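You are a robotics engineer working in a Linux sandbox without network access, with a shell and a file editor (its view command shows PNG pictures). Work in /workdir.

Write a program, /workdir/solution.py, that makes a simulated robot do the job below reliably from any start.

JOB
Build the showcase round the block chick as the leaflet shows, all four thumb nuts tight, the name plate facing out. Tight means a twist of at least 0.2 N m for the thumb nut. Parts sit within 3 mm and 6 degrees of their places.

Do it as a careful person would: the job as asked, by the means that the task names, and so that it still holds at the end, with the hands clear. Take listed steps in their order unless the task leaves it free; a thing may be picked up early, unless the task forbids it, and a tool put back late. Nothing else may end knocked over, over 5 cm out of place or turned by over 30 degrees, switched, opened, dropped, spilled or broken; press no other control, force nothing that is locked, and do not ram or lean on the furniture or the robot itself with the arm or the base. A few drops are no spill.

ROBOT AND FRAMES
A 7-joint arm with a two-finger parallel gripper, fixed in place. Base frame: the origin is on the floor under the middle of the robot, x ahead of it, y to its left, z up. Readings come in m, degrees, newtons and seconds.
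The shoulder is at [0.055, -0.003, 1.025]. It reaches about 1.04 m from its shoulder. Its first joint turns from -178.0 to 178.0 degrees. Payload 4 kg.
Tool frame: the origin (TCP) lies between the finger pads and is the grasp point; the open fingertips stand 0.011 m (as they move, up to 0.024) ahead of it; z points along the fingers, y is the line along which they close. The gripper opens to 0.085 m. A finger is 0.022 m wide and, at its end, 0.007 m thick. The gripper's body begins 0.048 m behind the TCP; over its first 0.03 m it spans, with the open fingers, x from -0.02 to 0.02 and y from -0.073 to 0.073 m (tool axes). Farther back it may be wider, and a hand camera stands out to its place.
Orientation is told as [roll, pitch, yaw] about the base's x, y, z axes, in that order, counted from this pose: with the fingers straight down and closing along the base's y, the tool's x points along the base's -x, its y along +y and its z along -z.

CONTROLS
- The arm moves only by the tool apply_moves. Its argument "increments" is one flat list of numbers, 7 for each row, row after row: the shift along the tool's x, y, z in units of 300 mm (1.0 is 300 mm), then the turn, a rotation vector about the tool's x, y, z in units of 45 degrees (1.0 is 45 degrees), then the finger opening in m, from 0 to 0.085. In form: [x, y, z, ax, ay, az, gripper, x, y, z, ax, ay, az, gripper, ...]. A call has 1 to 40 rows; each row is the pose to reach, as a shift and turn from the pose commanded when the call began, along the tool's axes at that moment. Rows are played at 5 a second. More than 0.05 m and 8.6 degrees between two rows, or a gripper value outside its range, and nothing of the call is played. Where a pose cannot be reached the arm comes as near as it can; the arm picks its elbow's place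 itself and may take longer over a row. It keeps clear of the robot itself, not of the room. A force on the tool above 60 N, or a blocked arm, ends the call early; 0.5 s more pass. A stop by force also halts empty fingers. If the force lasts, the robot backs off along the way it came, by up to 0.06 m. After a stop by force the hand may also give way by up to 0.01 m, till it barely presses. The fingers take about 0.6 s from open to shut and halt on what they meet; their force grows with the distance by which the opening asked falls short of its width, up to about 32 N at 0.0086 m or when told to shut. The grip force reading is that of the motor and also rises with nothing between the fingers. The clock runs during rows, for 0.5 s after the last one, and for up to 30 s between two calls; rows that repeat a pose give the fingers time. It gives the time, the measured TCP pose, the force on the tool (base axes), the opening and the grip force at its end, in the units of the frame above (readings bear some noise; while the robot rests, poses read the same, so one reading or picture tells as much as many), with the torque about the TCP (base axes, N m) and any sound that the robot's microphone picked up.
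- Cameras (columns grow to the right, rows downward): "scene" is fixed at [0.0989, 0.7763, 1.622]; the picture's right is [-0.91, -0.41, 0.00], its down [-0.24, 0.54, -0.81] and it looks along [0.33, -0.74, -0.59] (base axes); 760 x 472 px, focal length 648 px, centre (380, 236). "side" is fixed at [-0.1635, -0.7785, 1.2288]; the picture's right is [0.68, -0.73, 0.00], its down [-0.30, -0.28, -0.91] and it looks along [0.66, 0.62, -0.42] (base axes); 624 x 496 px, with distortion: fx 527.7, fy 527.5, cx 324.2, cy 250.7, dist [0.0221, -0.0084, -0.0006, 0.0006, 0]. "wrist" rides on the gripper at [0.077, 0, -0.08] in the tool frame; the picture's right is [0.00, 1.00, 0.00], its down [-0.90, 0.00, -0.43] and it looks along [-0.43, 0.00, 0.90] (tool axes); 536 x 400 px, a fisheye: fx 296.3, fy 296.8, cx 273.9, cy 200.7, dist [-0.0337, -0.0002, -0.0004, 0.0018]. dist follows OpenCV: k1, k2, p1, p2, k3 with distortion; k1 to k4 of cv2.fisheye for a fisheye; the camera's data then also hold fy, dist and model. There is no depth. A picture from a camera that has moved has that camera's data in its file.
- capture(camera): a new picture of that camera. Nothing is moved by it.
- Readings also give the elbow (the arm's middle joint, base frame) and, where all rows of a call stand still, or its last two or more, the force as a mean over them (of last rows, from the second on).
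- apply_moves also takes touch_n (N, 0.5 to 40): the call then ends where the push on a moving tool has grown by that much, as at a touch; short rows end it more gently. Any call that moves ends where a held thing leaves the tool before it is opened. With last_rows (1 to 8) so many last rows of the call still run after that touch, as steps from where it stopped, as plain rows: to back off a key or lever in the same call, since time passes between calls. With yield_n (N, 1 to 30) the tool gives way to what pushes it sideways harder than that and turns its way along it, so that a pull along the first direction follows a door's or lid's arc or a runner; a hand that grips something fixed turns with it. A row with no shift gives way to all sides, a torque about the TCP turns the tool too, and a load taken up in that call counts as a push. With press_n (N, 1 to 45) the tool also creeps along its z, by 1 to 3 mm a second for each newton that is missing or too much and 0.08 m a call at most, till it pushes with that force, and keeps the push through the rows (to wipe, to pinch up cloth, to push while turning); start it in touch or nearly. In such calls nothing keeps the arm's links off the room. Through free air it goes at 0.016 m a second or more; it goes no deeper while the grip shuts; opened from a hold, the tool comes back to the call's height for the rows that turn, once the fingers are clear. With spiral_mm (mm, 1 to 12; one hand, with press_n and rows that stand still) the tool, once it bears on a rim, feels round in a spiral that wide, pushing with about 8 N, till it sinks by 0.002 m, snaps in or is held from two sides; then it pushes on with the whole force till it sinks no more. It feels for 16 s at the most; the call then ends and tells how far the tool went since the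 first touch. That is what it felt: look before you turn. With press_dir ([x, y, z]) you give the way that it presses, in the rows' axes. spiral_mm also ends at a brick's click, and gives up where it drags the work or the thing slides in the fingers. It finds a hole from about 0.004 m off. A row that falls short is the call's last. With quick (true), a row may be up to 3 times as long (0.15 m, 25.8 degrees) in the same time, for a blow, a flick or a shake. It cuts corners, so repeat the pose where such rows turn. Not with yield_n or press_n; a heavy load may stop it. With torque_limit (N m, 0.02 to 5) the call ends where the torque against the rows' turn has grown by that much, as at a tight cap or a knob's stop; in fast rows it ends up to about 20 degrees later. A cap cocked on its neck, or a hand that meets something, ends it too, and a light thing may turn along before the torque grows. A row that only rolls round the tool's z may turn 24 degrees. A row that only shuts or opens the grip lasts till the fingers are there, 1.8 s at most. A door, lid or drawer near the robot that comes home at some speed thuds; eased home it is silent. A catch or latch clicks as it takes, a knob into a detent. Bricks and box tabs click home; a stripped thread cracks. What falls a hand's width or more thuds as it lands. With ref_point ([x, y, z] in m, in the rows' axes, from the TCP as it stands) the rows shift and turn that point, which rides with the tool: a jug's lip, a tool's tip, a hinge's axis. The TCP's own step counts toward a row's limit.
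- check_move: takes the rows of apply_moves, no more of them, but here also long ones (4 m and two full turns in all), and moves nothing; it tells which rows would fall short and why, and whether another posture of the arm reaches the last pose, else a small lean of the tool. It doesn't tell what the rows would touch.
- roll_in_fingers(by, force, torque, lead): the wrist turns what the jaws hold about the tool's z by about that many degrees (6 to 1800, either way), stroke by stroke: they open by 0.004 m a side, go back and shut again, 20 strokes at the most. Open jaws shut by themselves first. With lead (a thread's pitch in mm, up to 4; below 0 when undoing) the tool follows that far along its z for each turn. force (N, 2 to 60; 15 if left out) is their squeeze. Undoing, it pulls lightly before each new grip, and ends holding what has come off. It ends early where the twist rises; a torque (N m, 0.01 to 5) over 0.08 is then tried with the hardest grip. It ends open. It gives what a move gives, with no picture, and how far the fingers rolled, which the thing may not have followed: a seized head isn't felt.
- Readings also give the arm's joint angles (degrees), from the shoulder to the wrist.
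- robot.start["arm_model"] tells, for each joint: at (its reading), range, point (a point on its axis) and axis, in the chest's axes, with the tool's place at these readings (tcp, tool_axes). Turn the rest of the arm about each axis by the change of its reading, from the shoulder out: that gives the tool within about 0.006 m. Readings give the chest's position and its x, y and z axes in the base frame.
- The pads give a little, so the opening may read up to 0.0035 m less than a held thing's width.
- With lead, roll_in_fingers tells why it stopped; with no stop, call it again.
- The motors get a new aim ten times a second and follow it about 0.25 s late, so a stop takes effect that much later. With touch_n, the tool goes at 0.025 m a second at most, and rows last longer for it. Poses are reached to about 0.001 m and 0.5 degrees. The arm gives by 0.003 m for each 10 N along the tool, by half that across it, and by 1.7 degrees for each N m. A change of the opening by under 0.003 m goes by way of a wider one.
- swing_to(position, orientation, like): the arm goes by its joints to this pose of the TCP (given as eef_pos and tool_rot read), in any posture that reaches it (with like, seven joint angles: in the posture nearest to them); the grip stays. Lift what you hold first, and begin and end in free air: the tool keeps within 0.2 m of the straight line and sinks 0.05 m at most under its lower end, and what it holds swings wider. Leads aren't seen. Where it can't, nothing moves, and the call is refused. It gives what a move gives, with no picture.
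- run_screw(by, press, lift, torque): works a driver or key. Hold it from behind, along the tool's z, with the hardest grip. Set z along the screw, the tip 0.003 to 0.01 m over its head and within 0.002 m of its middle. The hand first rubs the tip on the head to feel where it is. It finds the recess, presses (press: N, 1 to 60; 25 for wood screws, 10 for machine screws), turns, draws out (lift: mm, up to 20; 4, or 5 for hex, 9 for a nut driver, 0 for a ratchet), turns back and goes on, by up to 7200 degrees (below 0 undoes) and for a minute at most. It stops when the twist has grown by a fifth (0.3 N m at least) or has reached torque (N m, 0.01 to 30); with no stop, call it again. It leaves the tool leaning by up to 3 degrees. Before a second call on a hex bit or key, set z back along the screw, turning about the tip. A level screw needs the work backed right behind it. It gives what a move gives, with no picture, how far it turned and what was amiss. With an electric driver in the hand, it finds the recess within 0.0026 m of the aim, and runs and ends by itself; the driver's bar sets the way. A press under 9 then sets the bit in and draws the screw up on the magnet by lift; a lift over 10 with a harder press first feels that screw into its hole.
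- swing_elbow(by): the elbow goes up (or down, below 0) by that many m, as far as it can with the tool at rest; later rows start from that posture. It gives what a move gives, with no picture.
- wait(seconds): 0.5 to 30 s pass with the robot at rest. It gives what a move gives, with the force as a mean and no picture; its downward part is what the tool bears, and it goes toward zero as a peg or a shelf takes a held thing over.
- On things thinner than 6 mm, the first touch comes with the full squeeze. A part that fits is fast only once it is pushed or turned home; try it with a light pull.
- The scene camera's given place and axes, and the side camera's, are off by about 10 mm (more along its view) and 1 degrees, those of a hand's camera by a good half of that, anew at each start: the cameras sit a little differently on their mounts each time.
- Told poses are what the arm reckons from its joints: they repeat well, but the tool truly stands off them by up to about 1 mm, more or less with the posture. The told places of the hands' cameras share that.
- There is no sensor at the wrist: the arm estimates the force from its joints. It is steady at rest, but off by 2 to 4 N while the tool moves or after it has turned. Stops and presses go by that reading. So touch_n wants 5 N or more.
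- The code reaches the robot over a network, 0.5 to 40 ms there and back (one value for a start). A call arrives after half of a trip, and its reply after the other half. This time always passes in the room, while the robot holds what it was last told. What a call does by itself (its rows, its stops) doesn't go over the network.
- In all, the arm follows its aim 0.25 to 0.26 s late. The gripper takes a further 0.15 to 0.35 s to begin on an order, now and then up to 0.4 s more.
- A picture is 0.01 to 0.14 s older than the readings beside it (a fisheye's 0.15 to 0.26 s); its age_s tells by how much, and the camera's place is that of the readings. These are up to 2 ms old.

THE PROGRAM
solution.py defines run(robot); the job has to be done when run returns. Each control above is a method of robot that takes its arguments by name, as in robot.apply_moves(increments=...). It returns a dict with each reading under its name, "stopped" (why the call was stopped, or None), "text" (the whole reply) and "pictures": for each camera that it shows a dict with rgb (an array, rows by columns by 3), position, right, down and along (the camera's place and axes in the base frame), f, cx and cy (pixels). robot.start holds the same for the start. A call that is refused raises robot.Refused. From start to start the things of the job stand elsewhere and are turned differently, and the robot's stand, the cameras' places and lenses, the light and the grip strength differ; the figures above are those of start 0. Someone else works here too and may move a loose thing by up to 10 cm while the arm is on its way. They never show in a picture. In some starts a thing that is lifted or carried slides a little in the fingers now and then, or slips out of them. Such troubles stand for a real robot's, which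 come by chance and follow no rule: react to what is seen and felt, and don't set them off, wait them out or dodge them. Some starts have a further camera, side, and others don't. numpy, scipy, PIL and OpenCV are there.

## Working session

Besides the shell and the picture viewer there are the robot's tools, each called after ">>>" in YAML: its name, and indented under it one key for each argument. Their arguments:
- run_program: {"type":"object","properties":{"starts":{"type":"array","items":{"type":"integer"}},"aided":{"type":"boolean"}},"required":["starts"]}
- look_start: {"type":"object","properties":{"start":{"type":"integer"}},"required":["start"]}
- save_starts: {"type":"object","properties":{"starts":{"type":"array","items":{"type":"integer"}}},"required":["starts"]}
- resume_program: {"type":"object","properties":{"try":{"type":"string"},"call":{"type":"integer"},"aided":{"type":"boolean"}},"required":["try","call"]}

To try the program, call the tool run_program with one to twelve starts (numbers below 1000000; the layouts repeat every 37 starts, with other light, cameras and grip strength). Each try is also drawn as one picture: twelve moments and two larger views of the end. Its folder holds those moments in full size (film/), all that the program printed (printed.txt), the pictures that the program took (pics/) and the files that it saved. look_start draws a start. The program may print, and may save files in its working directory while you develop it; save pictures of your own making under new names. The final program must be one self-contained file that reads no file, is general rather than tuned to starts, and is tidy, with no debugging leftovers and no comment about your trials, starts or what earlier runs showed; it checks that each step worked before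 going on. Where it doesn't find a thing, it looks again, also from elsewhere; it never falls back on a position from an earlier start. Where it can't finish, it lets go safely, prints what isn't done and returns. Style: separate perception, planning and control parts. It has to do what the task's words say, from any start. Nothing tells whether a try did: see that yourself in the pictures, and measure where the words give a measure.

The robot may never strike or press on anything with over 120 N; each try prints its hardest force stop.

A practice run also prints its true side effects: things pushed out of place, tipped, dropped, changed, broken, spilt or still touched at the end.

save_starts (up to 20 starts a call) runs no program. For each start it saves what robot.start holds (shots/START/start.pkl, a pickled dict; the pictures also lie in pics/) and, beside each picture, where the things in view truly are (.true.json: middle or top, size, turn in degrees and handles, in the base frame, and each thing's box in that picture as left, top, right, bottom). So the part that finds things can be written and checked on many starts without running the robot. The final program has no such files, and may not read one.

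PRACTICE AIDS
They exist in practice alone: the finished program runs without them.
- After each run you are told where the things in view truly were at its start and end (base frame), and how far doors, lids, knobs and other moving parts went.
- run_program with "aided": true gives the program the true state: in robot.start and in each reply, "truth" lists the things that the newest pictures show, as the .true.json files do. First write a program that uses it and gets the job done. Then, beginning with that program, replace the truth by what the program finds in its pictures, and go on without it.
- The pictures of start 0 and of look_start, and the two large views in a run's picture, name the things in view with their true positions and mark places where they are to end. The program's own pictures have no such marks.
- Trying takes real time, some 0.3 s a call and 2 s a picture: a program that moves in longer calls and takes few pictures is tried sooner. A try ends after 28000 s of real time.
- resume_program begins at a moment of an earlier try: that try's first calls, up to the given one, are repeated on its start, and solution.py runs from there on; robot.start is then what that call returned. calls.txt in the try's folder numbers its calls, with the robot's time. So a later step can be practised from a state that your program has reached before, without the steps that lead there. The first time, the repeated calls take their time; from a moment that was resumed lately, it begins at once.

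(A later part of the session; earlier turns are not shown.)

```bash
cd /workdir; cat src/35_scene.py src/50_control.py
```

```text
class Scene:
    """What is known of the table: the tray, its holders and the parts."""

    KIT = ((BASE, 1), (LID, 1), (TURNTABLE, 1), (POST, 4), (PANE, 4), (BEARING, 1), (CHICK, 1), (PLATE, 1), (NUT, 4))

    def __init__(self, tray):
        self.tray = Part(TRAY, tray)
        self.camera = Camera()
        self.calibrated = False
        self.parts, self.holders = [], []
        self.plate_back = tray[:3, 1]  # the way that the back of the name plate is taken to face

    @property
    def base(self):
        return self.all(BASE)[0]

    @property
    def things(self):
        return self.without(None)

    def without(self, part):
        return [self.tray, *self.holders, *(member for other in self.parts if other is not part for member in other.members)]

    def all(self, shape):
        return [part for part in self.parts if part.shape is shape]

    def missing(self):
        return [shape for shape, count in self.KIT if len(self.all(shape)) < count]

    def outside(self, points):
        """How far the points lie outside the mat (below 0: inside)."""
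        local = carry(inverse(self.tray.pose), points)[..., :2]
        return np.max(abs(local) - np.array(TRAY_HALF) * MM, -1)

    def ground(self, points):
        return self.tray.position[2] - MAT_OVER_TABLE * MM * (self.outside(points) > 2 * MM)

    def chart(self, views, cell=0.002, height=0.0):
        return Map(views, raised(self.tray.pose, height), np.array(TRAY_HALF) * MM + 0.14, cell)

    def calibrate(self, views):
        """Finds the tray, and the camera's mount and the mat's height from the big flat parts."""
        self.camera.balance(views)
        chart = Map(views, self.tray.pose, (0.62, 0.38), 0.004)
        self.tray.pose = chart.matches(TRAY, 1, np.arange(-15, 15.1, 1.5))[0][1]
        lid, turntable, base = (Part(shape, chart.matches(shape, 1)[0][1]) for shape in (LID, TURNTABLE, BASE))
        fit([lid, turntable, base], views, reaches=(12, 9, 6, 4, 3, 2), calibrate=True)
        for view in views:
            view.develop()
        self.tray.pose = pose([*self.tray.position[:2], lid.position[2]], self.tray.pose[:3, :3])
        fit([self.tray], views, [lid, turntable, base])
        self.calibrated = self.tray.recognised and sum(part.recognised for part in (lid, turntable, base)) >= 2

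    def take_stock(self, views):
        """Finds the parts that are still missing."""
        coarse, fine = self.chart(views, 0.004), self.chart(views)
        for shape, count in self.KIT:
            if len(self.all(shape)) < count:
                self.parts += self.find(shape, count - len(self.all(shape)), coarse if shape.radius > 0.07 else fine)

    def recalibrate(self, views):
        level = [part for part in self.parts if part.shape not in (NUT, CHICK, PLATE) and self.lies_flat(part)]
        before = level[0].position[2]
        fit(level, views, self.things, reaches=(3, 2, 2), calibrate=True)
        self.tray.pose = raised(self.tray.pose, level[0].position[2] - before)
        for part in self.parts:
            if part not in level:
                part.pose = raised(part.pose, level[0].position[2] - before)
                fit([part], views, self.things, reaches=(3, 2))

    def add_holders(self):
        self.holders = [Part(HOLDERS[part.shape], part.pose) for part in self.parts if part.shape in HOLDERS]

    def lies_flat(self, part):
        return tilt_of(part.pose) < 0.3 and abs(part.position[2] - self.tray.position[2]) < 0.5 * MM

    def find(self, shape, count, chart):
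        """Up to count parts of this shape that are not among the known ones."""
        found = []
        for score, place in chart.matches(shape, count + 7):
            if len(found) == count or score < 0.12:
                break
            if self.taken(Part(shape, place), found):
                continue
            turns = (0, 90, 180, 270) if shape in (BASE, CHICK) else (0, 22, 45, 67) if shape is POST else (0,)
            if shape is PLATE and place[:3, 1] @ self.plate_back < 0:
                turns = (180,)
            part = self.settle(shape, [place @ about("z", turn) for turn in turns], chart.views)
            if part.recognised and not self.taken(part, found):
                found.append(part)
        return found

    def taken(self, part, found=()):
        """Whether a find is only another sight of a known part."""
        for other in [*self.parts, *found]:
            local, bounds = carry(inverse(other.pose), part.middle)[:2], other.shape.solids[:, :4]
            if not other.held and np.all((local > bounds[:, ::2].min(0) - 5 * MM) & (local < bounds[:, 1::2].max(0) + 5 * MM)):
                return True
        return False

    def settle(self, shape, starts, views):
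        """The best fit from these starts: standing on the ground, or tipped where that agrees better."""
        def tried(place, errors, reaches):
            part = Part(shape, place)
            fit([part], views, self.things, errors, reaches)
            return part

        def merit(part, edges_due=1):
            return part.merit(edges_due) + 0.4 * marks_seen(part, views)

        def merit_tipped(part):
            return merit(part, 0.85 * flat.edges_seen)

        middle = pose(shape.height / 2 * UP)
        views = [view for view in views if shape.radius > 0.07 or unhidden(view, (starts[0] @ middle)[None, :3, 3], [])[0]] or views
        flat = max((tried(upright([*place[:2, 3], self.ground(place[:3, 3])], yaw_of(place)), FLAT, (6, 4, 2.5, 2))
                    for place in starts), key=merit)
        if len(views) < 2 or shape in (*HOLDERS, LID):
            return flat
        if shape is BASE:
            tipped = tried(flat.pose, NEARLY_FLAT, (4, 3, 2))
            return tipped if tilt_of(tipped.pose) > 0.5 and tipped.quality > flat.quality + 0.02 else flat
        if flat.quality > shape.agreement + 0.2 and not self.on_rim(flat):
            return flat
        tips = [np.eye(4)] + [about(axis, angle) for axis in "xy" for angle in (-30, 30)]
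        starts = [flat.pose @ about("z", turn) @ middle @ tip @ inverse(middle)
                  for turn in ((0, 90, 180, 270) if shape.repeat else (0,)) for tip in tips]
        rough = sorted((tried(place, LOOSE, (8, 5, 3)) for place in starts), key=merit_tipped)
        tipped = max((tried(part.pose, LOOSE, (4, 2.5, 2, 2)) for part in rough[-3:]), key=merit_tipped)
        return tipped if tilt_of(tipped.pose) > 5 and merit_tipped(tipped) > merit(flat) + 0.04 else flat

    def on_rim(self, part):
        return abs(self.outside(part.position) - 2 * MM) < part.shape.radius + 5 * MM

    def find_again(self, part, views):
        """Gives a part that was lost the pose at which the pictures show it; False if they don't."""
        self.parts.remove(part)
        if part.riders:
            found = self.find_build(part, views)
        elif part.shape.patches:
            found = self.find_tall(part, views)
        else:
            found = self.find(part.shape, 1, self.chart(views))
        if found and part.shape is NUT and np.mean([hole_shows(found[0], view) for view in views if unhidden(view, found[0].middle[None], self.things)[0]]) > 0.5:
            found = [Part(NUT, turned_over(NUT, found[0].pose), fallen=True)]
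            fit(found, views, self.things, FLAT, (4, 3, 2))
        self.parts.append(part)
        if found:
            part.pose, part.fallen = found[0].pose, found[0].fallen
        return bool(found)

    def find_tall(self, lost, views):
        """A post or a pane: one that stands or, given many pictures, one that leans or lies anyhow."""
        def tried(place, errors=LOOSE, reaches=(8, 5, 3, 2, 2)):
            part = Part(shape, place, fallen=True)
            fit([part], views, self.things + rims, errors, reaches)
            return part

        def best_of(parts):
            edges_due = 0.8 * max(part.edges_seen for part in parts)
            return max(parts, key=lambda part: part.merit(edges_due))

        shape, thorough, rims = lost.shape, len(views) > 5, []
        for pane in self.all(PANE) if thorough and shape is PANE else []:
            pane.pose = best_of([tried(pane.pose @ about("x", lean), IN_RACK, (3, 2, 2)) for lean in (0, 4, -4)]).pose
        rims = [Part(PANE_RIM, pane.pose) for pane in self.all(PANE)]
        standing = self.find(shape, 1, self.chart(views))
        starts = [part.pose for part in standing]
        if thorough:
            tips = [about("z", turn) @ about("x", 22) @ about("z", spin - turn) for turn in range(0, 360, 45) for spin in (0, 45)]
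            tops = [place for _, place in self.chart(views).matches(shape, 8) if shape is POST and not self.taken(Part(shape, place))]
            starts += [pivoted(place, tip, shape.height * UP) for place in tops[:1] for tip in tips]
            starts += Volume(views, self.tray.pose, shape, [each for part in self.parts for each in part.members]).matches(6)
        if not starts:
            return []
        best = best_of([tried(place) for place in starts])
        for _ in range(12 * thorough):
            nudge = twist(RANDOM.normal(size=6) * np.repeat([3 * MM, 0.07], 3))
            best = best_of([best, tried(pivoted(best.pose, nudge, shape.height / 2 * UP), reaches=(5, 3, 2, 2))])
        ends = [best.pose, turned_over(shape, best.pose)]
        weights = (1, 1, 8 if abs(best.pose[2, 2]) > 0.5 else 0)
        best.pose = min(ends, key=lambda place: np.linalg.norm((place[:3, 3] - lost.home[:3, 3]) * weights))
        if standing and best.quality > 0.4 and mismatch(shape, standing[0].pose, best.pose) < 8 * MM:
            return standing
        return [best] if thorough and best.quality > 0.5 else []

    def find_build(self, base, views):
        """The base with what is mounted on it, sought by the lid where that is on."""
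        shape, local = next((rider for rider in base.riders if rider[0] is LID), (BASE, np.eye(4)))
        trials = [base.at(place @ about("z", turn) @ inverse(local))
                  for _, place in self.chart(views, 0.004, local[2, 3]).matches(shape, 2) for turn in range(0, 360, 90)]
        for trial in trials:
            fit([trial], views, self.things, FLAT, (9, 6, 4, 2.5, 2))
        best = max(trials, key=lambda trial: trial.quality)
        return [best] if best.recognised else []

    def confirm(self, part, view):
        """Follows the part in a new picture; False if it isn't about where it was."""
        trial = part.at(part.pose)
        fit([trial], [view], self.without(part), FLAT, (8, 5, 3, 2, 2))
        if trial.recognised and distance(trial.pose, part.pose) < 8 * MM:
            part.pose = trial.pose
            return True
        return False

    def sight(self, shape, local, view):
        """The pose at which the picture shows a shape that is to be at this place on the base; None if it doesn't."""
        place = self.base.pose @ local
        others = [thing for thing in self.things if thing.shape is not shape or distance(thing.pose, place) > 10 * MM]
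        trials = [Part(shape, place @ pose((x * MM, y * MM, 0))) for x, y in ((0, 0), (2, 0), (0, 2), (-2, 0), (0, -2))]
        for trial in trials:
            fit([trial], [view], others, ON_BASE, (4, 3, 2, 2))
        best = max(trials, key=lambda trial: trial.quality - 0.04 * distance(trial.pose, place) / MM)
        return best.pose if best.recognised and distance(best.pose, place) < 3.5 * MM else None

    def locate(self, seat, view):
        """The seat's pose as the picture shows it: by the things that guide the part in, else by the whole build.

        Rod tips are too small to be trusted unless the build is seen as well.
        """
        if self.confirm(self.base, view):
            place = self.by_guides(seat, view)
            return self.base.pose @ seat.local if place is None else place
        return None if any(shape is ROD_TIP for shape, _ in seat.guides) else self.by_guides(seat, view)

    def by_guides(self, seat, view):
        sights = [(self.sight(shape, local, view), (self.base.pose @ local)[:3, 3]) for shape, local in seat.guides]
        pairs = np.array([(expected, seen[:3, 3]) for seen, expected in sights if seen is not None])
        if not len(pairs):
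            return None
        middles = pairs.mean(0)
        before, after = (pairs - middles).transpose(1, 0, 2)
        turn = np.degrees(np.sum(np.cross(before, after)[:, 2]) / (np.sum(before ** 2) + 1e-9))
        return upright(middles[1], turn) @ shifted(self.base.pose @ seat.local, -middles[0])


def see_in_hand(part, view, tool, others=()):
    """The pose of a held part, which may have slid or turned between the pads; None if it can't be made out."""
    def tried(drop, turn, errors, reaches=(9, 6, 4, 2.5, 2, 2)):
        pads = backed(tool, -0.01)
        trial = part.at(raised(pads @ about("y", turn) @ inverse(pads) @ part.pose, -drop))
        fit([trial], [view], others, errors, reaches, tool[:3, :3])
        return trial

    def merit(trial):
        moved = distance(trial.pose, part.pose) / MM + np.linalg.norm(turn_between(trial.pose, part.pose))
        risen = max(0, trial.position[2] - part.position[2]) / MM
        return trial.merit(0.8 * firm.edges_seen) - 0.002 * moved - 0.02 * risen

    firm = best = tried(0, 0, FIRM, (5, 3, 2, 2))
    drops = np.arange(0, min(33, part.shape.height / MM), 4)
    for enough, errors, turns in ((0.88, SLID, (0,)), (0.65, HANGING, range(-24, 25, 6))):
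        if merit(best) < enough and part.shape is not NUT:
            slid = max((tried(drop * MM, turn, errors) for drop in drops for turn in turns), key=merit)
            best = slid if merit(slid) > merit(best) + 0.1 else best
    return best.pose if merit(best) > 0.45 else None


def see_between_fingers(pane, view, others):
    """The pose of a pane that stands on the mat between the fingers, somewhere along its length."""
    trials = [pane.at(pane.pose @ pose((x * MM, 0, 0))) for x in range(-28, 29, 4)]
    for trial in trials:
        fit([trial], [view], others, ON_EDGE, axes=pane.pose[:3, :3])
    edges_due = np.median([trial.edges_seen for trial in trials])
    return max(trials, key=lambda trial: trial.merit(edges_due) - 0.002 * distance(trial.pose, pane.pose) / MM).pose


# ======================================================================== control

SWING_HEIGHT = 0.13  # over the usual height of travel, as the hand strays in a swing


class Setback(Exception):
    """A step went wrong in a way that another try may mend."""


class Slip(Setback):
    """The part has left the fingers."""


class OutOfReach(Setback):
    """The arm doesn't get to a pose."""


class Arm:
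    """The robot's controls in terms of poses. It knows the part that it holds, and notices when that is gone."""

    def __init__(self, robot):
        self.robot, self.grip = robot, WIDEST
        self.part, self.held_width = None, 0
        self.in_hand = self.taken_as = np.eye(4)  # the part's pose in the tool frame, now and when it was taken
        self.take(robot.start)

    def take(self, reply, aim=None):
        self.reply, self.opening = reply, reply["opening"]
        self.tool = pose(reply["eef_pos"], Rotation.from_euler("xyz", reply["tool_rot"], degrees=True).as_matrix()) @ DOWN
        arrived = aim is not None and not reply["stopped"] and distance(aim, self.tool) < 2.5 * MM
        self.command = blend(aim, self.tool, 0.5) if arrived else self.tool
        if self.part:
            before, self.part.pose = self.part.pose, self.tool @ self.in_hand
            if self.opening < max(self.held_width - 3 * MM, self.held_width / 2):
                self.part.pose = blend(before, self.part.pose, 0.25)
                self.let_be()
                raise Slip("it slipped out of the fingers")

    @property
    def load(self):
        return load_of(self.part.shape, inverse(self.in_hand)) if self.part else NOTHING

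    @property
    def roll(self):
        roll, joint = roll_of(self.tool), self.reply["joint angles"][6]
        return roll - 360 * np.sign(roll) if abs(roll) > 120 and roll * joint < 0 else roll

    def send(self, rows, aim, **options):
        """Plays rows of a shift, a turn and an opening; False if something stopped them."""
        increments = [float(value) for shift, turn, grip in rows for value in (*np.divide(shift, 0.3), *np.divide(turn, 45), grip)]
        self.take(self.robot.apply_moves(increments=increments, **options), aim)
        return not self.reply["stopped"]

    def play(self, poses, **options):
        """Goes through the poses; False if something stopped it."""
        poses = [place for start, goal in zip([self.command, *poses], poses) for place in steps(start, goal, 0.049, 8.5)]
        while poses:
            turns = [turn_between(self.command, place) for place in poses[:40]]
            count = next((k for k, turn in enumerate(turns) if k and np.linalg.norm(turn) > 170), len(turns))
            rows = [(carry(inverse(self.command), place[:3, 3]), turn, self.grip) for place, turn in zip(poses[:count], turns)]
            if not self.send(rows, poses[count - 1], **options):
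                return False
            poses = poses[count:]
        return True

    def line(self, start, goal, length):
        foot = foot_of(self.load)
        return [reaching(place, foot) for place in steps(start, goal, length, 4)]

    def move(self, goal, length=0.02):
        """A short straight move through free air."""
        rows = self.line(self.command, goal, length)
        if not self.play(rows + rows[-1:]):
            raise Setback("the hand was stopped")

    def feel(self, goal, length, force):
        """A straight move that ends at a touch; False if it did."""
        return self.play(self.line(self.command, goal, length), touch_n=force)

    def travel(self, room, goal, grip=None):
        """Goes over everything to the goal, first drawing a held part gently up."""
        self.grip = self.grip if grip is None else grip
        start, rows = self.command, []
        if self.part and room.over(start, self.load)[2, 3] > start[2, 3] + 0.03:
            rows = self.line(start, raised(start, 0.03), 0.01)
            start = rows[-1]
        if not self.play(rows + room.route(start, self.roll, goal, self.load) + [goal]):
            raise Setback("the hand was stopped on its way")
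        wrist_flipped = abs(self.reply["joint angles"][4]) > 110 and tilt_of(goal @ DOWN) < 35
        if wrist_flipped or not self.is_at(goal):
            self.swing(room, goal)
        if not self.is_at(goal):
            raise OutOfReach("the arm doesn't get there")

    def is_at(self, goal):
        return distance(self.tool, goal) < 5 * MM and np.linalg.norm(turn_between(self.tool, goal)) < 3

    def swing(self, room, goal):
        """Goes to a goal by way of the arm's usual posture, if there is a way."""
        start, over = (reaching(raised(room.over(tool, self.load), SWING_HEIGHT), foot_of(self.load)) for tool in (self.tool, goal))
        self.move(start)
        angles = Rotation.from_matrix((over @ DOWN)[:3, :3]).as_euler("xyz", degrees=True)
        usual = [float(azimuth_of(over)), 30, 0, 90, 0, 60, float(np.clip(roll_of(over), -170, 170))]
        with suppress(self.robot.Refused):
            self.take(self.robot.swing_to(position=over[:3, 3].tolist(), orientation=angles.tolist(), like=usual))
            self.move(room.over(goal, self.load))
            self.move(goal)

        self.grip = opening
        self.send([((0, 0, 0), (0, 0, 0), opening)], self.command)

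    def spin(self, angle, sink=0.0, regrip=None, **options):
        """Rolls about the tool's own axis; with regrip, the fingers open that wide for it, and then shut again."""
        count = int(np.ceil(abs(angle) / 23))
        rows = [((0, 0, sink), (0, 0, angle * k / count), regrip or self.grip) for k in range(count + 1)]
        if regrip:
            rows = [((0, 0, 0), (0, 0, 0), regrip), *rows, (*rows[-1][:2], self.grip)]
        return self.send(rows if sink or regrip else rows[1:], backed(self.command, -sink) @ about("z", angle), **options)

    def twist(self, angle, slack, torque):
        """Grips anew, as hard as it can, and rolls slowly; True if it met that torque."""
        self.grip = 0.0
        self.send([((0, 0, 0), (0, 0, 0), opening) for opening in (slack, self.grip)], self.command)
        rows = [((0, 0, 0), (0, 0, each), self.grip) for each in np.arange(2, angle + 1, 2)]
        self.send(rows, self.command @ about("z", angle), torque_limit=torque)
        return "torque" in (self.reply["stopped"] or "")

    def seek(self):
        """Presses the held part down while feeling round for the opening."""
        self.send([((0, 0, 0), (0, 0, 0), self.grip)] * 2, None, press_n=9, spiral_mm=3, press_dir=(-self.command[2, :3]).tolist())

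    def hold(self, part, in_hand):
        self.part, self.in_hand, self.held_width = part, in_hand, min(self.opening, GRIPS[part.shape].width)
        self.taken_as, part.pose, part.held, part.fallen = in_hand, self.tool @ in_hand, True, False

    def look_at_load(self, view):
        """Notes how the picture shows the held part to sit; False if it can't be made out."""
        place = see_in_hand(self.part, view, self.tool)
        if place is not None:
            self.part.pose, self.in_hand = place, inverse(self.tool) @ place
        return place is not None

    def load_has_turned(self, view, others):
        place = see_in_hand(self.part, view, self.tool, others)
        return place is not None and np.linalg.norm(turn_between(self.part.pose, place)[:2]) > 4

    def let_be(self):
        if self.part:
            self.part.held, self.part = False, None

    def release(self, opening):
        """Opens, and draws the fingers back."""
        self.let_be()
        self.set_grip(opening)
        self.move(backed(self.command, STAND_OFF))

    def look(self, camera):
        return View(self.robot.capture(camera="wrist")["pictures"]["wrist"], camera, self.opening)
```

```bash
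cd /workdir; cat src/40_planning.py
```

```text
# ======================================================================== planning

SHOULDER = np.array([0.06, 0.0, 1.0248])
UPPER_ARM, FOREARM, WRIST_TO_TCP = 0.4208, 0.3145, 0.3095
NEAREST, FARTHEST = 0.255, 0.729  # the wrist's distance from the shoulder
DOWN = about("y", 180)
STAND_OFF = 0.06
HEADROOM = 0.015
LEAFLET_FOOT, LEAFLET_SLOPE = 0.185, 60  # the space behind the tray in which the leaflet may stand
LEANS = (0, 10, -10, 20, -20, 30, -30, 40, -40)
ALL_ROUND, SQUARE = range(0, 360, 15), range(0, 360, 90)
STEEPEST = 76  # the most that the hand tilts
NOTHING = np.zeros((0, 3))
PAD = np.array([(x, 0, z) for x in np.arange(-10.5, 11) for z in np.arange(-35.5, 0)]) * MM  # each square mm, from the tip


def tool_pose(position, heading, lean=0):
    """The hand points down, with its camera opposite to the heading; it leans away from the camera's side."""
    return upright(position, heading) @ DOWN @ about("y", lean)


def wrist_of(tool):
    return backed(tool, WRIST_TO_TCP)[:3, 3] - SHOULDER


def azimuth_of(tool):
    x, y, _ = wrist_of(tool)
    return np.degrees(np.arctan2(y, x))


def roll_of(tool):
    """About the angle that the last joint has at this pose."""
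    return wrap(yaw_of(tool) - azimuth_of(tool) + 180)


def pointing(tool):
    """The way that the fingers point, in axes of the forearm with the elbow up: x runs along it, z is over it."""
    wrist = wrist_of(tool)
    span = np.linalg.norm(wrist)
    dip = np.arccos((span ** 2 + FOREARM ** 2 - UPPER_ARM ** 2) / (2 * span * FOREARM)) - np.arcsin(wrist[2] / span)
    return tool[:3, 2] @ (about("z", azimuth_of(tool)) @ about("y", np.degrees(dip)))[:3, :3]


def in_reach(tool):
    return NEAREST < np.linalg.norm(wrist_of(tool)) < FARTHEST and pointing(tool)[0] > np.cos(np.radians(114))


def reaching(tool, pivot):
    """The pose, tilted about a point of the tool frame as far as it takes to bring a far wrist into reach."""
    tilted = tool
    for _ in range(6):
        excess = np.linalg.norm(wrist_of(tilted)) - FARTHEST
        if excess < 0:
            break
        frame = upright(carry(tool, pivot), azimuth_of(tilted))
        tilted = frame @ about("y", -min(2.5, np.degrees((excess + 0.3 * MM) / WRIST_TO_TCP))) @ inverse(frame) @ tilted
    return tilted


def stand_off(tool):
    return reaching(backed(tool, STAND_OFF), np.zeros(3))


def viewpoint(target, heading, lean, height):
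    """A pose in reach from which the camera looks at the target, or as near to it as can be."""
    for pull in np.arange(0, 0.4, 0.01):
        tool = tool_pose(target, heading, lean)
        sight = tool[:3, :3] @ CAMERA_AXIS
        tool = shifted(tool, sight * height / sight[2] - tool[:3, :3] @ CAMERA_PLACE)
        outward = (target - SHOULDER) * (1, 1, 0) / np.linalg.norm((target - SHOULDER)[:2])
        tool = shifted(tool, pull * outward * (1 if wrist_of(tool) @ outward < 0.45 else -1))
        excess = roll_of(tool) - np.clip(roll_of(tool), -155, 155)
        if in_reach(tool) and wrist_of(tool) @ outward > NEAREST and abs(excess) < 5:
            break
        heading -= excess
    return tool


def steps(start, goal, length=0.045, angle=8.0):
    count = int(np.ceil(max(distance(start, goal) / length, np.linalg.norm(turn_between(start, goal)) / angle, 1e-6)))
    return [blend(start, goal, (k + 1) / count) for k in range(count)]


def swung(frame, angle, centre):
    """The pose turned about the vertical through a point."""
    return upright(centre, angle) @ shifted(frame, -centre)


class Grip:
    """How a shape may be held: the width between the pads, and the choices, the best first, of the fingertips' height
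    over its underside, the hand's heading, its lean about the closing line, and its offset sideways (mm, degrees).
    area: how many square mm of a pad ought to bear on it when it is picked up after a fall."""

    def __init__(self, shape, width, tips, headings, leans=LEANS, offsets=(0,), area=440):
        self.shape, self.width, self.headings, self.area = shape, width * MM, headings, area
        self.released = min(WIDEST, self.width + 12 * MM)
        self.styles = sorted(
            ((1 if shape in (PANE, PLATE) else 8) * rank + 0.04 * abs(lean) + 0.15 * abs(offset) + 0.15 * (18 - play),
             min(WIDEST, self.width + play * MM), height * MM, lean, offset * MM)
            for rank, height in enumerate(tips) for lean in leans for offset in offsets for play in (18, 9))

    def grasp(self, heading, tips, lean, offset):
        """The tool's pose in the part's frame."""
        depth = np.clip((self.shape.height - tips) / 2, 8 * MM, 18 * MM)
        height = tips + FINGER_HALF_WIDTH * abs(np.sin(np.radians(lean))) + depth * np.cos(np.radians(lean))
        return backed(about("z", heading) @ tool_pose((offset, 0, height), 0, lean), tip_lead(self.width) - depth)


GRIPS = {grip.shape: grip for grip in (
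    Grip(BASE, 8, [25], SQUARE, (0,)),
    Grip(BEARING, 41, [2.5, 8.2], ALL_ROUND, offsets=(0, 5, -5)),
    Grip(TURNTABLE, 45.5, [8.2], ALL_ROUND, LEANS[:7]),
    Grip(CHICK, 24.5, [35.5], (90, 270), area=300),
    Grip(POST, 22, [66], SQUARE),
    Grip(PANE, 4, [67, 52], (0, 180), LEANS[:5]),
    Grip(LID, 33, [15], SQUARE, (0, 10, 20)),
    Grip(NUT, 26.4, [3, 8.2], ALL_ROUND, offsets=(0, 4, -4, 7, -7), area=60),
    Grip(PLATE, 72, [11, 17], (90,), range(0, -31, -5), (0, -4, -7), area=80))}


class Seat:
    """A part's place on the base (mm, degrees), how far over it the part begins to enter, and the things that guide it."""

    def __init__(self, place, depth, guides=(), yaw=0):
        self.local, self.depth = upright(np.array(place) * MM, yaw), depth * MM
        self.guides = [(shape, pose(np.array(at) * MM)) for shape, at in guides]


ROD_TIPS = [(ROD_TIP, (x, y, ROD_TOP)) for x, y in ROD_PLACES]
POSTS = [(POST, (x, y, 18)) for x, y in ROD_PLACES]
LEAFLET = [
    (BEARING, [Seat((0, 0, 21.5), 19.5)]),
    (TURNTABLE, [Seat((0, 0, 32), 9.5)]),
    (CHICK, [Seat((0, 0, 50), 8.5, [(TURNTABLE, (0, 0, 32))])]),
    (POST, [Seat(POSTS[k][1], 116, [ROD_TIPS[k]]) for k in range(4)]),
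    (PANE, [Seat((*np.add(ROD_PLACES[k], ROD_PLACES[k - 1]) / 2, 22), 96, [POSTS[k], POSTS[k - 1]], 90 * (k + 1)) for k in range(4)]),
    (LID, [Seat((0, 0, 118), 16, ROD_TIPS)]),
    (NUT, [Seat((*ROD_PLACES[k], 132), 1.7, [ROD_TIPS[k]]) for k in range(4)]),
    (PLATE, [Seat((0, SLOT_Y, 18), 8, [(SLOT, (0, 0, 0))])])]


class Room:
    """Where the hand can be among the given things."""

    def __init__(self, scene, things):
        self.scene = scene
        self.points = np.vstack([carry(thing.pose, thing.shape.skin) for thing in things if not thing.held])
        self.ceiling = max(self.points[:, 2].max(), scene.tray.position[2] + ROD_TOP * MM) + HEADROOM
        self.costs, self.patches = {}, {}

    def over(self, tool, load=NOTHING):
        """The pose, raised till the hand and its load (points in the tool frame) pass over everything."""
        lowest = carry(tool, np.vstack([hand_corners(0, 0).reshape(-1, 3), load]))[:, 2].min()
        return reaching(raised(tool, max(0, self.ceiling - lowest)), foot_of(load))

    def near(self, position):
        cell = tuple(np.round(position[:2] / 0.04))
        if cell not in self.patches:
            self.patches[cell] = self.points[np.linalg.norm(self.points[:, :2] - np.multiply(cell, 0.04), axis=1) < 0.21]
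        return self.patches[cell]

    def crowding(self, tool, opening, width):
        """0 with ample room round the hand; infinite where it would touch something."""
        corners = carry(tool, hand_corners(opening, width))
        heights = (corners[..., 2] - self.scene.ground(corners)).min(1)
        if heights.min() < MM:
            return np.inf
        points = self.near(backed(tool, 0.1)[:3, 3])
        points = carry(inverse(tool), points[points[:, 2] > corners[..., 2].min() - MM])
        points[:, 1] = abs(points[:, 1])
        points = points[(abs(points[:, 0] - 0.025) < 0.095) & (points[:, 1] < 0.09) & (points[:, 2] < 0.031)]
        gaps = []
        for bounds in hand_boxes(opening, width):
            gaps.append(np.sqrt(np.sum((points - np.clip(points, bounds[::2], bounds[1::2])) ** 2, 1).min(initial=1)))
            if gaps[-1] < (MM if len(gaps) <= 2 else 2 * MM):
                return np.inf
        fingers, body = min(gaps[:2]), min(*gaps[2:], *heights[2:])
        _, behind, height = carry(inverse(self.scene.tray.pose), corners[3:].reshape(-1, 3)).T
        intrusion = np.max(behind - LEAFLET_FOOT - height / np.tan(np.radians(LEAFLET_SLOPE)))
        return 4 * (ramp(fingers, 7 * MM, MM) ** 2 + ramp(body, 16 * MM, 2 * MM) ** 2 + (max(0, intrusion + 0.01) / 0.03) ** 2)

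    def cost(self, tool, opening, width, load, rise=0.025):
        """The cost of taking or leaving a load at this pose, which it has to move straight to from a height of rise."""
        key = (np.round(tool, 5) + 0.0).tobytes(), opening
        if key not in self.costs:
            cost = self.crowding(tool, opening, width) if in_reach(tool) else np.inf
            if cost < np.inf:
                entry = reaching(raised(tool, rise), foot_of(load))
                cost += 1.5 * np.linalg.norm(turn_between(tool, entry)) + ramp(abs(roll_of(tool)), 145, 180)
                cost += 2 * ramp(pointing(tool)[2], -0.2, 0.1)  # the wrist may flip where it is straight
                cost += 0 if all(map(in_reach, (entry, stand_off(tool), self.over(tool, load)))) else np.inf
            self.costs[key] = cost
        return self.costs[key]

    def route(self, start, roll, goal, load):
        """Rows up from the start, across over everything, and down to the goal; roll is the last joint's angle."""
        if np.linalg.norm(goal[:2, 3] - start[:2, 3]) < 5 * MM and np.linalg.norm(turn_between(start, goal)) < 5:
            return steps(start, goal, 0.02)
        first, last = self.over(start, load), self.over(goal, load)
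        turn = roll_of(goal) - roll + wrap(azimuth_of(goal) - azimuth_of(start))
        turn += wrap(yaw_of(goal) - yaw_of(start) - turn)
        unturned = swung(last, -turn, last[:3, 3])
        angle = np.hypot(turn, np.linalg.norm(turn_between(first, unturned)))
        count = int(max(distance(first, last) / 0.044, angle / 8)) + 1
        across = [blend(first, unturned, (k + 1) / count) for k in range(count)]
        across = [self.over(swung(tool, turn * (k + 1) / count, tool[:3, 3]), load) for k, tool in enumerate(across)]
        up = steps(start, first) + [first] if distance(start, first) > MM else []
        return up + across + ([last] + steps(last, goal) if distance(last, goal) > MM else [])

    def free_spots(self, part, yaw=0, length=0, count=3):
        """Places on the mat where the part has room all round; a long one is to stretch that far along the yaw."""
        u, v = np.meshgrid(*(np.arange(-half + 45, half - 44, 15) * MM for half in TRAY_HALF))
        spots = carry(self.scene.tray.pose, np.stack([u.ravel(), v.ravel(), 0 * u.ravel()], 1))
        line = np.linspace(-0.5, 0.5, 9)[:, None] * length * about("z", yaw)[:2, 0]
        room = cKDTree(self.points[:, :2]).query(spots[:, None, :2] + line)[0].min(1)
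        room -= part.shape.solids[0, 3] if length else part.shape.radius
        worth = np.minimum(room, 0.05) - 0.05 * np.linalg.norm(spots - part.position, axis=1)
        chosen, apart = [], 0.07 if length or part.shape is POST else 0
        for k in np.argsort(-worth):
            if len(chosen) < count and room[k] > 0.01 and all(np.linalg.norm(spots[k] - spot) > apart for spot in chosen):
                chosen += [spots[k]] * bool(in_reach(tool_pose(spots[k] + 0.03 * UP, 0)))
        return chosen


def load_of(shape, grasp):
    """The corners of a held shape, in the tool frame."""
    return carry(inverse(grasp), shape.corners)


def foot_of(load):
    """The middle of the load's farthest end, in the tool frame."""
    return load[load[:, 2] > load[:, 2].mean()].mean(0) if len(load) else np.zeros(3)


def footing(scene, part):
    """The pose by which a part is grasped: a flat round one is taken as lying on the ground, square to the tray."""
    if part.shape in (NUT, BEARING) and not part.fallen:
        return upright([*part.middle[:2], scene.ground(part.middle)], yaw_of(scene.tray.pose))
    return part.pose


@lru_cache
def turns_of(shape):
    """The turns about its upright axis that leave a part the same."""
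    return np.array([about("z", angle) for angle in range(0, 360, 360 if shape is PLATE else shape.repeat or 15)])


def is_level(tool):
    """Whether the line along which the fingers close is about level."""
    return abs(tool[..., 2, 1]) < np.sin(np.radians(8))


def tilt_price(tool):
    tilt = tilt_of(tool @ DOWN)
    return 0.02 * tilt + 4 * ramp(tilt, 40, STEEPEST) ** 2 if tilt <= STEEPEST else np.inf


def best_placing(room, grip, grasp, targets, roll):
    """Of the targets, rows (pose, rise), the cheapest to leave the part at: its cost, its number and the turn."""
    load, best = load_of(grip.shape, grasp), (np.inf, None, None)
    for number, (place, rise) in enumerate(targets):
        turns = turns_of(grip.shape)
        for turn in turns[is_level(place @ turns @ grasp)] if grip.shape is NUT else turns:
            tool = place @ turn @ grasp
            cost = tilt_price(tool) + abs(roll_of(tool) - roll) / 300
            if cost < best[0]:
                cost += room.cost(tool, grip.released, grip.width, load, rise)
            if grip.shape is NUT and rise:
                cost += abs(roll_of(tool) - 140) / 100
            if grip.shape is PLATE and rise:
                cost += max(room.crowding(raised(tool, beside_lid), grip.width, grip.width) for beside_lid in (0.07, 0.08))
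            if cost < best[0]:
                best = cost, number, turn
    return best


def best_grasp(room, part, targets, roll, plain=False):
    """The cheapest way to take the part to one of the targets: its cost, the grasp and the opening."""
    grip, place, best = GRIPS[part.shape], footing(room.scene, part), (np.inf, None, None)
    for price, opening, tips, lean, offset in grip.styles:
        if price >= best[0] or (plain and (lean or tips > grip.styles[0][2])):
            continue
        options, unturned = [], grip.grasp(0, tips, lean, offset)
        for heading in grip.headings:
            grasp = about("z", heading) @ unturned
            cost = room.cost(place @ grasp, opening, grip.width, load_of(part.shape, grasp))
            if cost < best[0]:
                roll_there = roll_of(place @ grasp)
                cost += price + abs(roll_there - roll) / 300 + tilt_price(place @ grasp)
                options.append((cost, roll_there, grasp))
        for cost, roll_there, grasp in sorted(options, key=lambda option: option[0])[:3]:
            if cost < best[0]:
                cost += best_placing(room, grip, grasp, targets, roll_there)[0]
                best = min(best, (cost, grasp, opening), key=lambda option: option[0])
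    return best


def pinch(grip, heading, figures, steepest):
    """A way to take a fallen part, from five figures between -1 and 1: where the fingers cross its outline,
    their lean, how far askew to its faces they come, how deep they go, and how wide they open.

    Gives the price, the tool's pose in the part's frame before and after the part has come round to the pads, and the opening.
    """
    shape, lead = grip.shape, tip_lead(grip.width)
    lean, askew = figures[1:3] * (steepest, 60 * shape.clear)
    depth = np.interp(figures[3], (-1, 0, 1), (0.006, 0.014, 0.034))
    play = np.interp(figures[4], (-1, 0, 1), (0.005, 0.013, 0.03))
    if shape in (POST, PANE):
        half = shape.solids[0, 1]
        along = figures[0] * (half + 0.05)
        crossing = tool_pose((np.clip(along, -half, half), 0, shape.height - max(0, abs(along) - half)), 0, lean)
    else:
        crossing = tool_pose(shape.solids[0, 4:6].mean() * UP, 0, lean) @ pose((figures[0] * 0.012, 0, -0.008))
    crossing = about("z", heading) @ crossing
    slant = np.radians(askew)
    before = crossing @ about("x", askew) @ pose((0, depth * np.tan(slant) / 2, depth - lead))
    after = backed(crossing, lead - depth * (1 + 1 / np.cos(slant)) / 2)
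    area = min(np.sum(inside(shape.solids, carry(after, PAD + (0, side * (grip.width / 2 - 0.7 * MM), lead)))) for side in (-1, 1))
    price = 7 * ramp(area / grip.area, 1, 0.23) ** 2 + 0.1 * abs(askew) if area > 0.23 * grip.area else np.inf
    return price, before, after, min(WIDEST, grip.width / np.cos(slant) + depth * abs(np.tan(slant)) + play)


def best_pinch(scene, part, targets, steepest):
    """The cheapest way found to take a fallen part to one of the targets, with a lean of at most steepest; None if there is none.

    Gives the pose that the part is taken to have, the grasps before and after it has come round, and the opening.
    """
    shape, grip = part.shape, GRIPS[part.shape]
    room, itself, everything = (Room(scene, things) for things in (scene.without(part), [part], scene.things))
    ends = [(0, part.pose)] + [(3, turned_over(shape, part.pose))] * (shape in (POST, PANE))
    headings = [heading for heading in ALL_ROUND if is_level(part.pose @ about("z", heading))] if shape is NUT else SQUARE
    places = [(*end, heading) for end in ends for heading in headings]

    def costs(price, place, heading, figures):
        more, before, after, opening = pinch(grip, heading, figures, steepest)
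        tool = place @ before
        yield price + more + tilt_price(tool) + 4 * ramp(abs(roll_of(tool)), 110, 170)
        yield sum(6 for tried in part.pinches if distance(tool, tried) < 0.025 and tool[:3, 2] @ tried[:3, 2] > 0.95)
        yield itself.crowding(tool, opening, opening if shape.clear else grip.width + 4 * MM)
        yield room.cost(tool, opening, grip.width, load_of(shape, before))
        yield from (0.3 * everything.crowding(raised(stand_off(tool), rise), opening, opening) for rise in (0, 0.03, 0.06))
        yield best_placing(room, grip, after, targets, roll_of(tool))[0]

    best = []
    for trial in range(24000):
        if best and trial > 20000:
            _, k, figures = best[RANDOM.integers(len(best))]
            figures = np.clip(figures + RANDOM.normal(size=5) * 0.2 * RANDOM.random(), -1, 1)
        else:
            k, figures = RANDOM.integers(len(places)), RANDOM.uniform(-1, 1, 5)
        total, bound = 0, best[-1][0] if len(best) == 8 else np.inf
        if all((total := total + cost) < bound for cost in costs(*places[k], figures)):
            best = sorted([*best, (total, k, figures)], key=lambda option: option[0])[:8]
    if not best:
        return None
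    _, k, figures = best[0]
    return places[k][1], *pinch(grip, places[k][2], figures, steepest)[1:]


def spot_targets(room, part):
    """Free places at which a part can stand."""
    yaws = yaw_of(room.scene.tray.pose) + np.arange(0, part.shape.repeat or 1, 45)
    length = 2 * part.shape.radius * (part.shape is PANE)
    return [(upright(spot, yaw), 0) for yaw in yaws for spot in room.free_spots(part, yaw, length)]


def lying_targets(room, part):
    """Free places at which a post can lie along the tray, or a nut stand on its edge with room for the hand on both sides."""
    shape, grip, yaw = part.shape, GRIPS[part.shape], yaw_of(room.scene.tray.pose)
    lying = pose(shape.solids[0, 1] * UP) @ about("y", 90) @ pose(-shape.height / 2 * UP)
    count, step = (3, 180) if shape is POST else (20, 30)
    spots = room.free_spots(part, yaw, shape.height, count)
    places = [upright(spot, yaw + turn) @ lying for spot in spots for turn in range(0, 360, step)]
    if shape is NUT:
        ways = [[backed(tool_pose(8 * MM * UP, heading, sign * lean), 0.02) for heading, sign in ((0, -1), (180, 1))] for lean in (45, 135)]
        costs = [sum(min(room.cost(place @ grasp, grip.released, grip.width, NOTHING) for grasp in grasps) for grasps in ways)
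                 + 4 * distance(place, part.pose) for place in places]
        places = [places[k] for k in np.argsort(costs)[:6] if costs[k] < np.inf]
    return [(place, 0) for place in places]


def way_to_top(place, start, goal):
    """Tool poses by which slack fingers get from one grasp of a standing pane to another: first up, then along its top."""
    lead = tip_lead(GRIPS[PANE].width)
    first, last = (inverse(place) @ backed(tool, -lead) for tool in (start, goal))
    corner = pose((np.clip(first[0, 3], -0.04, 0.04), 0, last[2, 3]), first[:3, :3])
    return [backed(place @ tips, lead) for tips in steps(first, corner, 0.012) + steps(corner, last, 0.012, 6)]


def finished_case(base):
    return [Part(BASE, base)] + [Part(shape, base @ seat.local) for shape, seats in LEAFLET[3:7] for seat in seats]


def gap_to_base(base, thing):
    """How far a thing stays from the outline of the base at this pose."""
    points, outline = carry(inverse(base) @ thing.pose, thing.shape.skin)[:, :2], BASE.solids[0]
    return np.min(np.max(np.maximum(outline[0:4:2] - points, points - outline[1:4:2]), 1))


def best_base_place(scene):
    """Where to slide the base, by 4 cm at most, so that all rods are in reach and the hand can get at the name plate.

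    Gives the pose and the small parts that lie in the way.
    """
    base, plate, options = scene.base, scene.all(PLATE)[0], []
    gaps = {thing: gap_to_base(base.pose, thing) for thing in scene.without(base)}
    gaps = {thing: min(gap - MM, 14 * MM) for thing, gap in gaps.items() if gap < 0.06}
    for length, angle in [(0, 0)] + [(length, angle) for length in (20, 29, 38) for angle in range(0, 360, 20)]:
        place = shifted(base.pose, carry(about("z", yaw_of(scene.tray.pose) + angle), [length * MM, 0, 0]))
        in_the_way = [thing for thing, gap in gaps.items() if gap_to_base(place, thing) < gap]
        if all(thing.shape in (NUT, BEARING, CHICK) for thing in in_the_way):
            span = max(np.linalg.norm(wrist_of(tool_pose(carry(place, np.array([x, y, 165]) * MM), 0))) for x, y in ROD_PLACES)
            cost = 1.5 * len(in_the_way) + (0.5 + length / 60) * (length > 0) + (max(0, span - 0.69) / 0.016) ** 2
            options.append((cost, place, in_the_way))
    slot, best = dict(LEAFLET)[PLATE][0], (np.inf, base.pose, [])
    for cost, place, in_the_way in sorted(options, key=lambda option: option[0]):
        if cost + 3.3 < best[0]:
            room = Room(scene, [scene.tray, *scene.holders, *finished_case(place)])
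            cost += min(50, best_grasp(room, plate, [(place @ slot.local, slot.depth)], 0)[0])
            best = min(best, (cost, place, in_the_way), key=lambda option: option[0])
    return best[1:]
```

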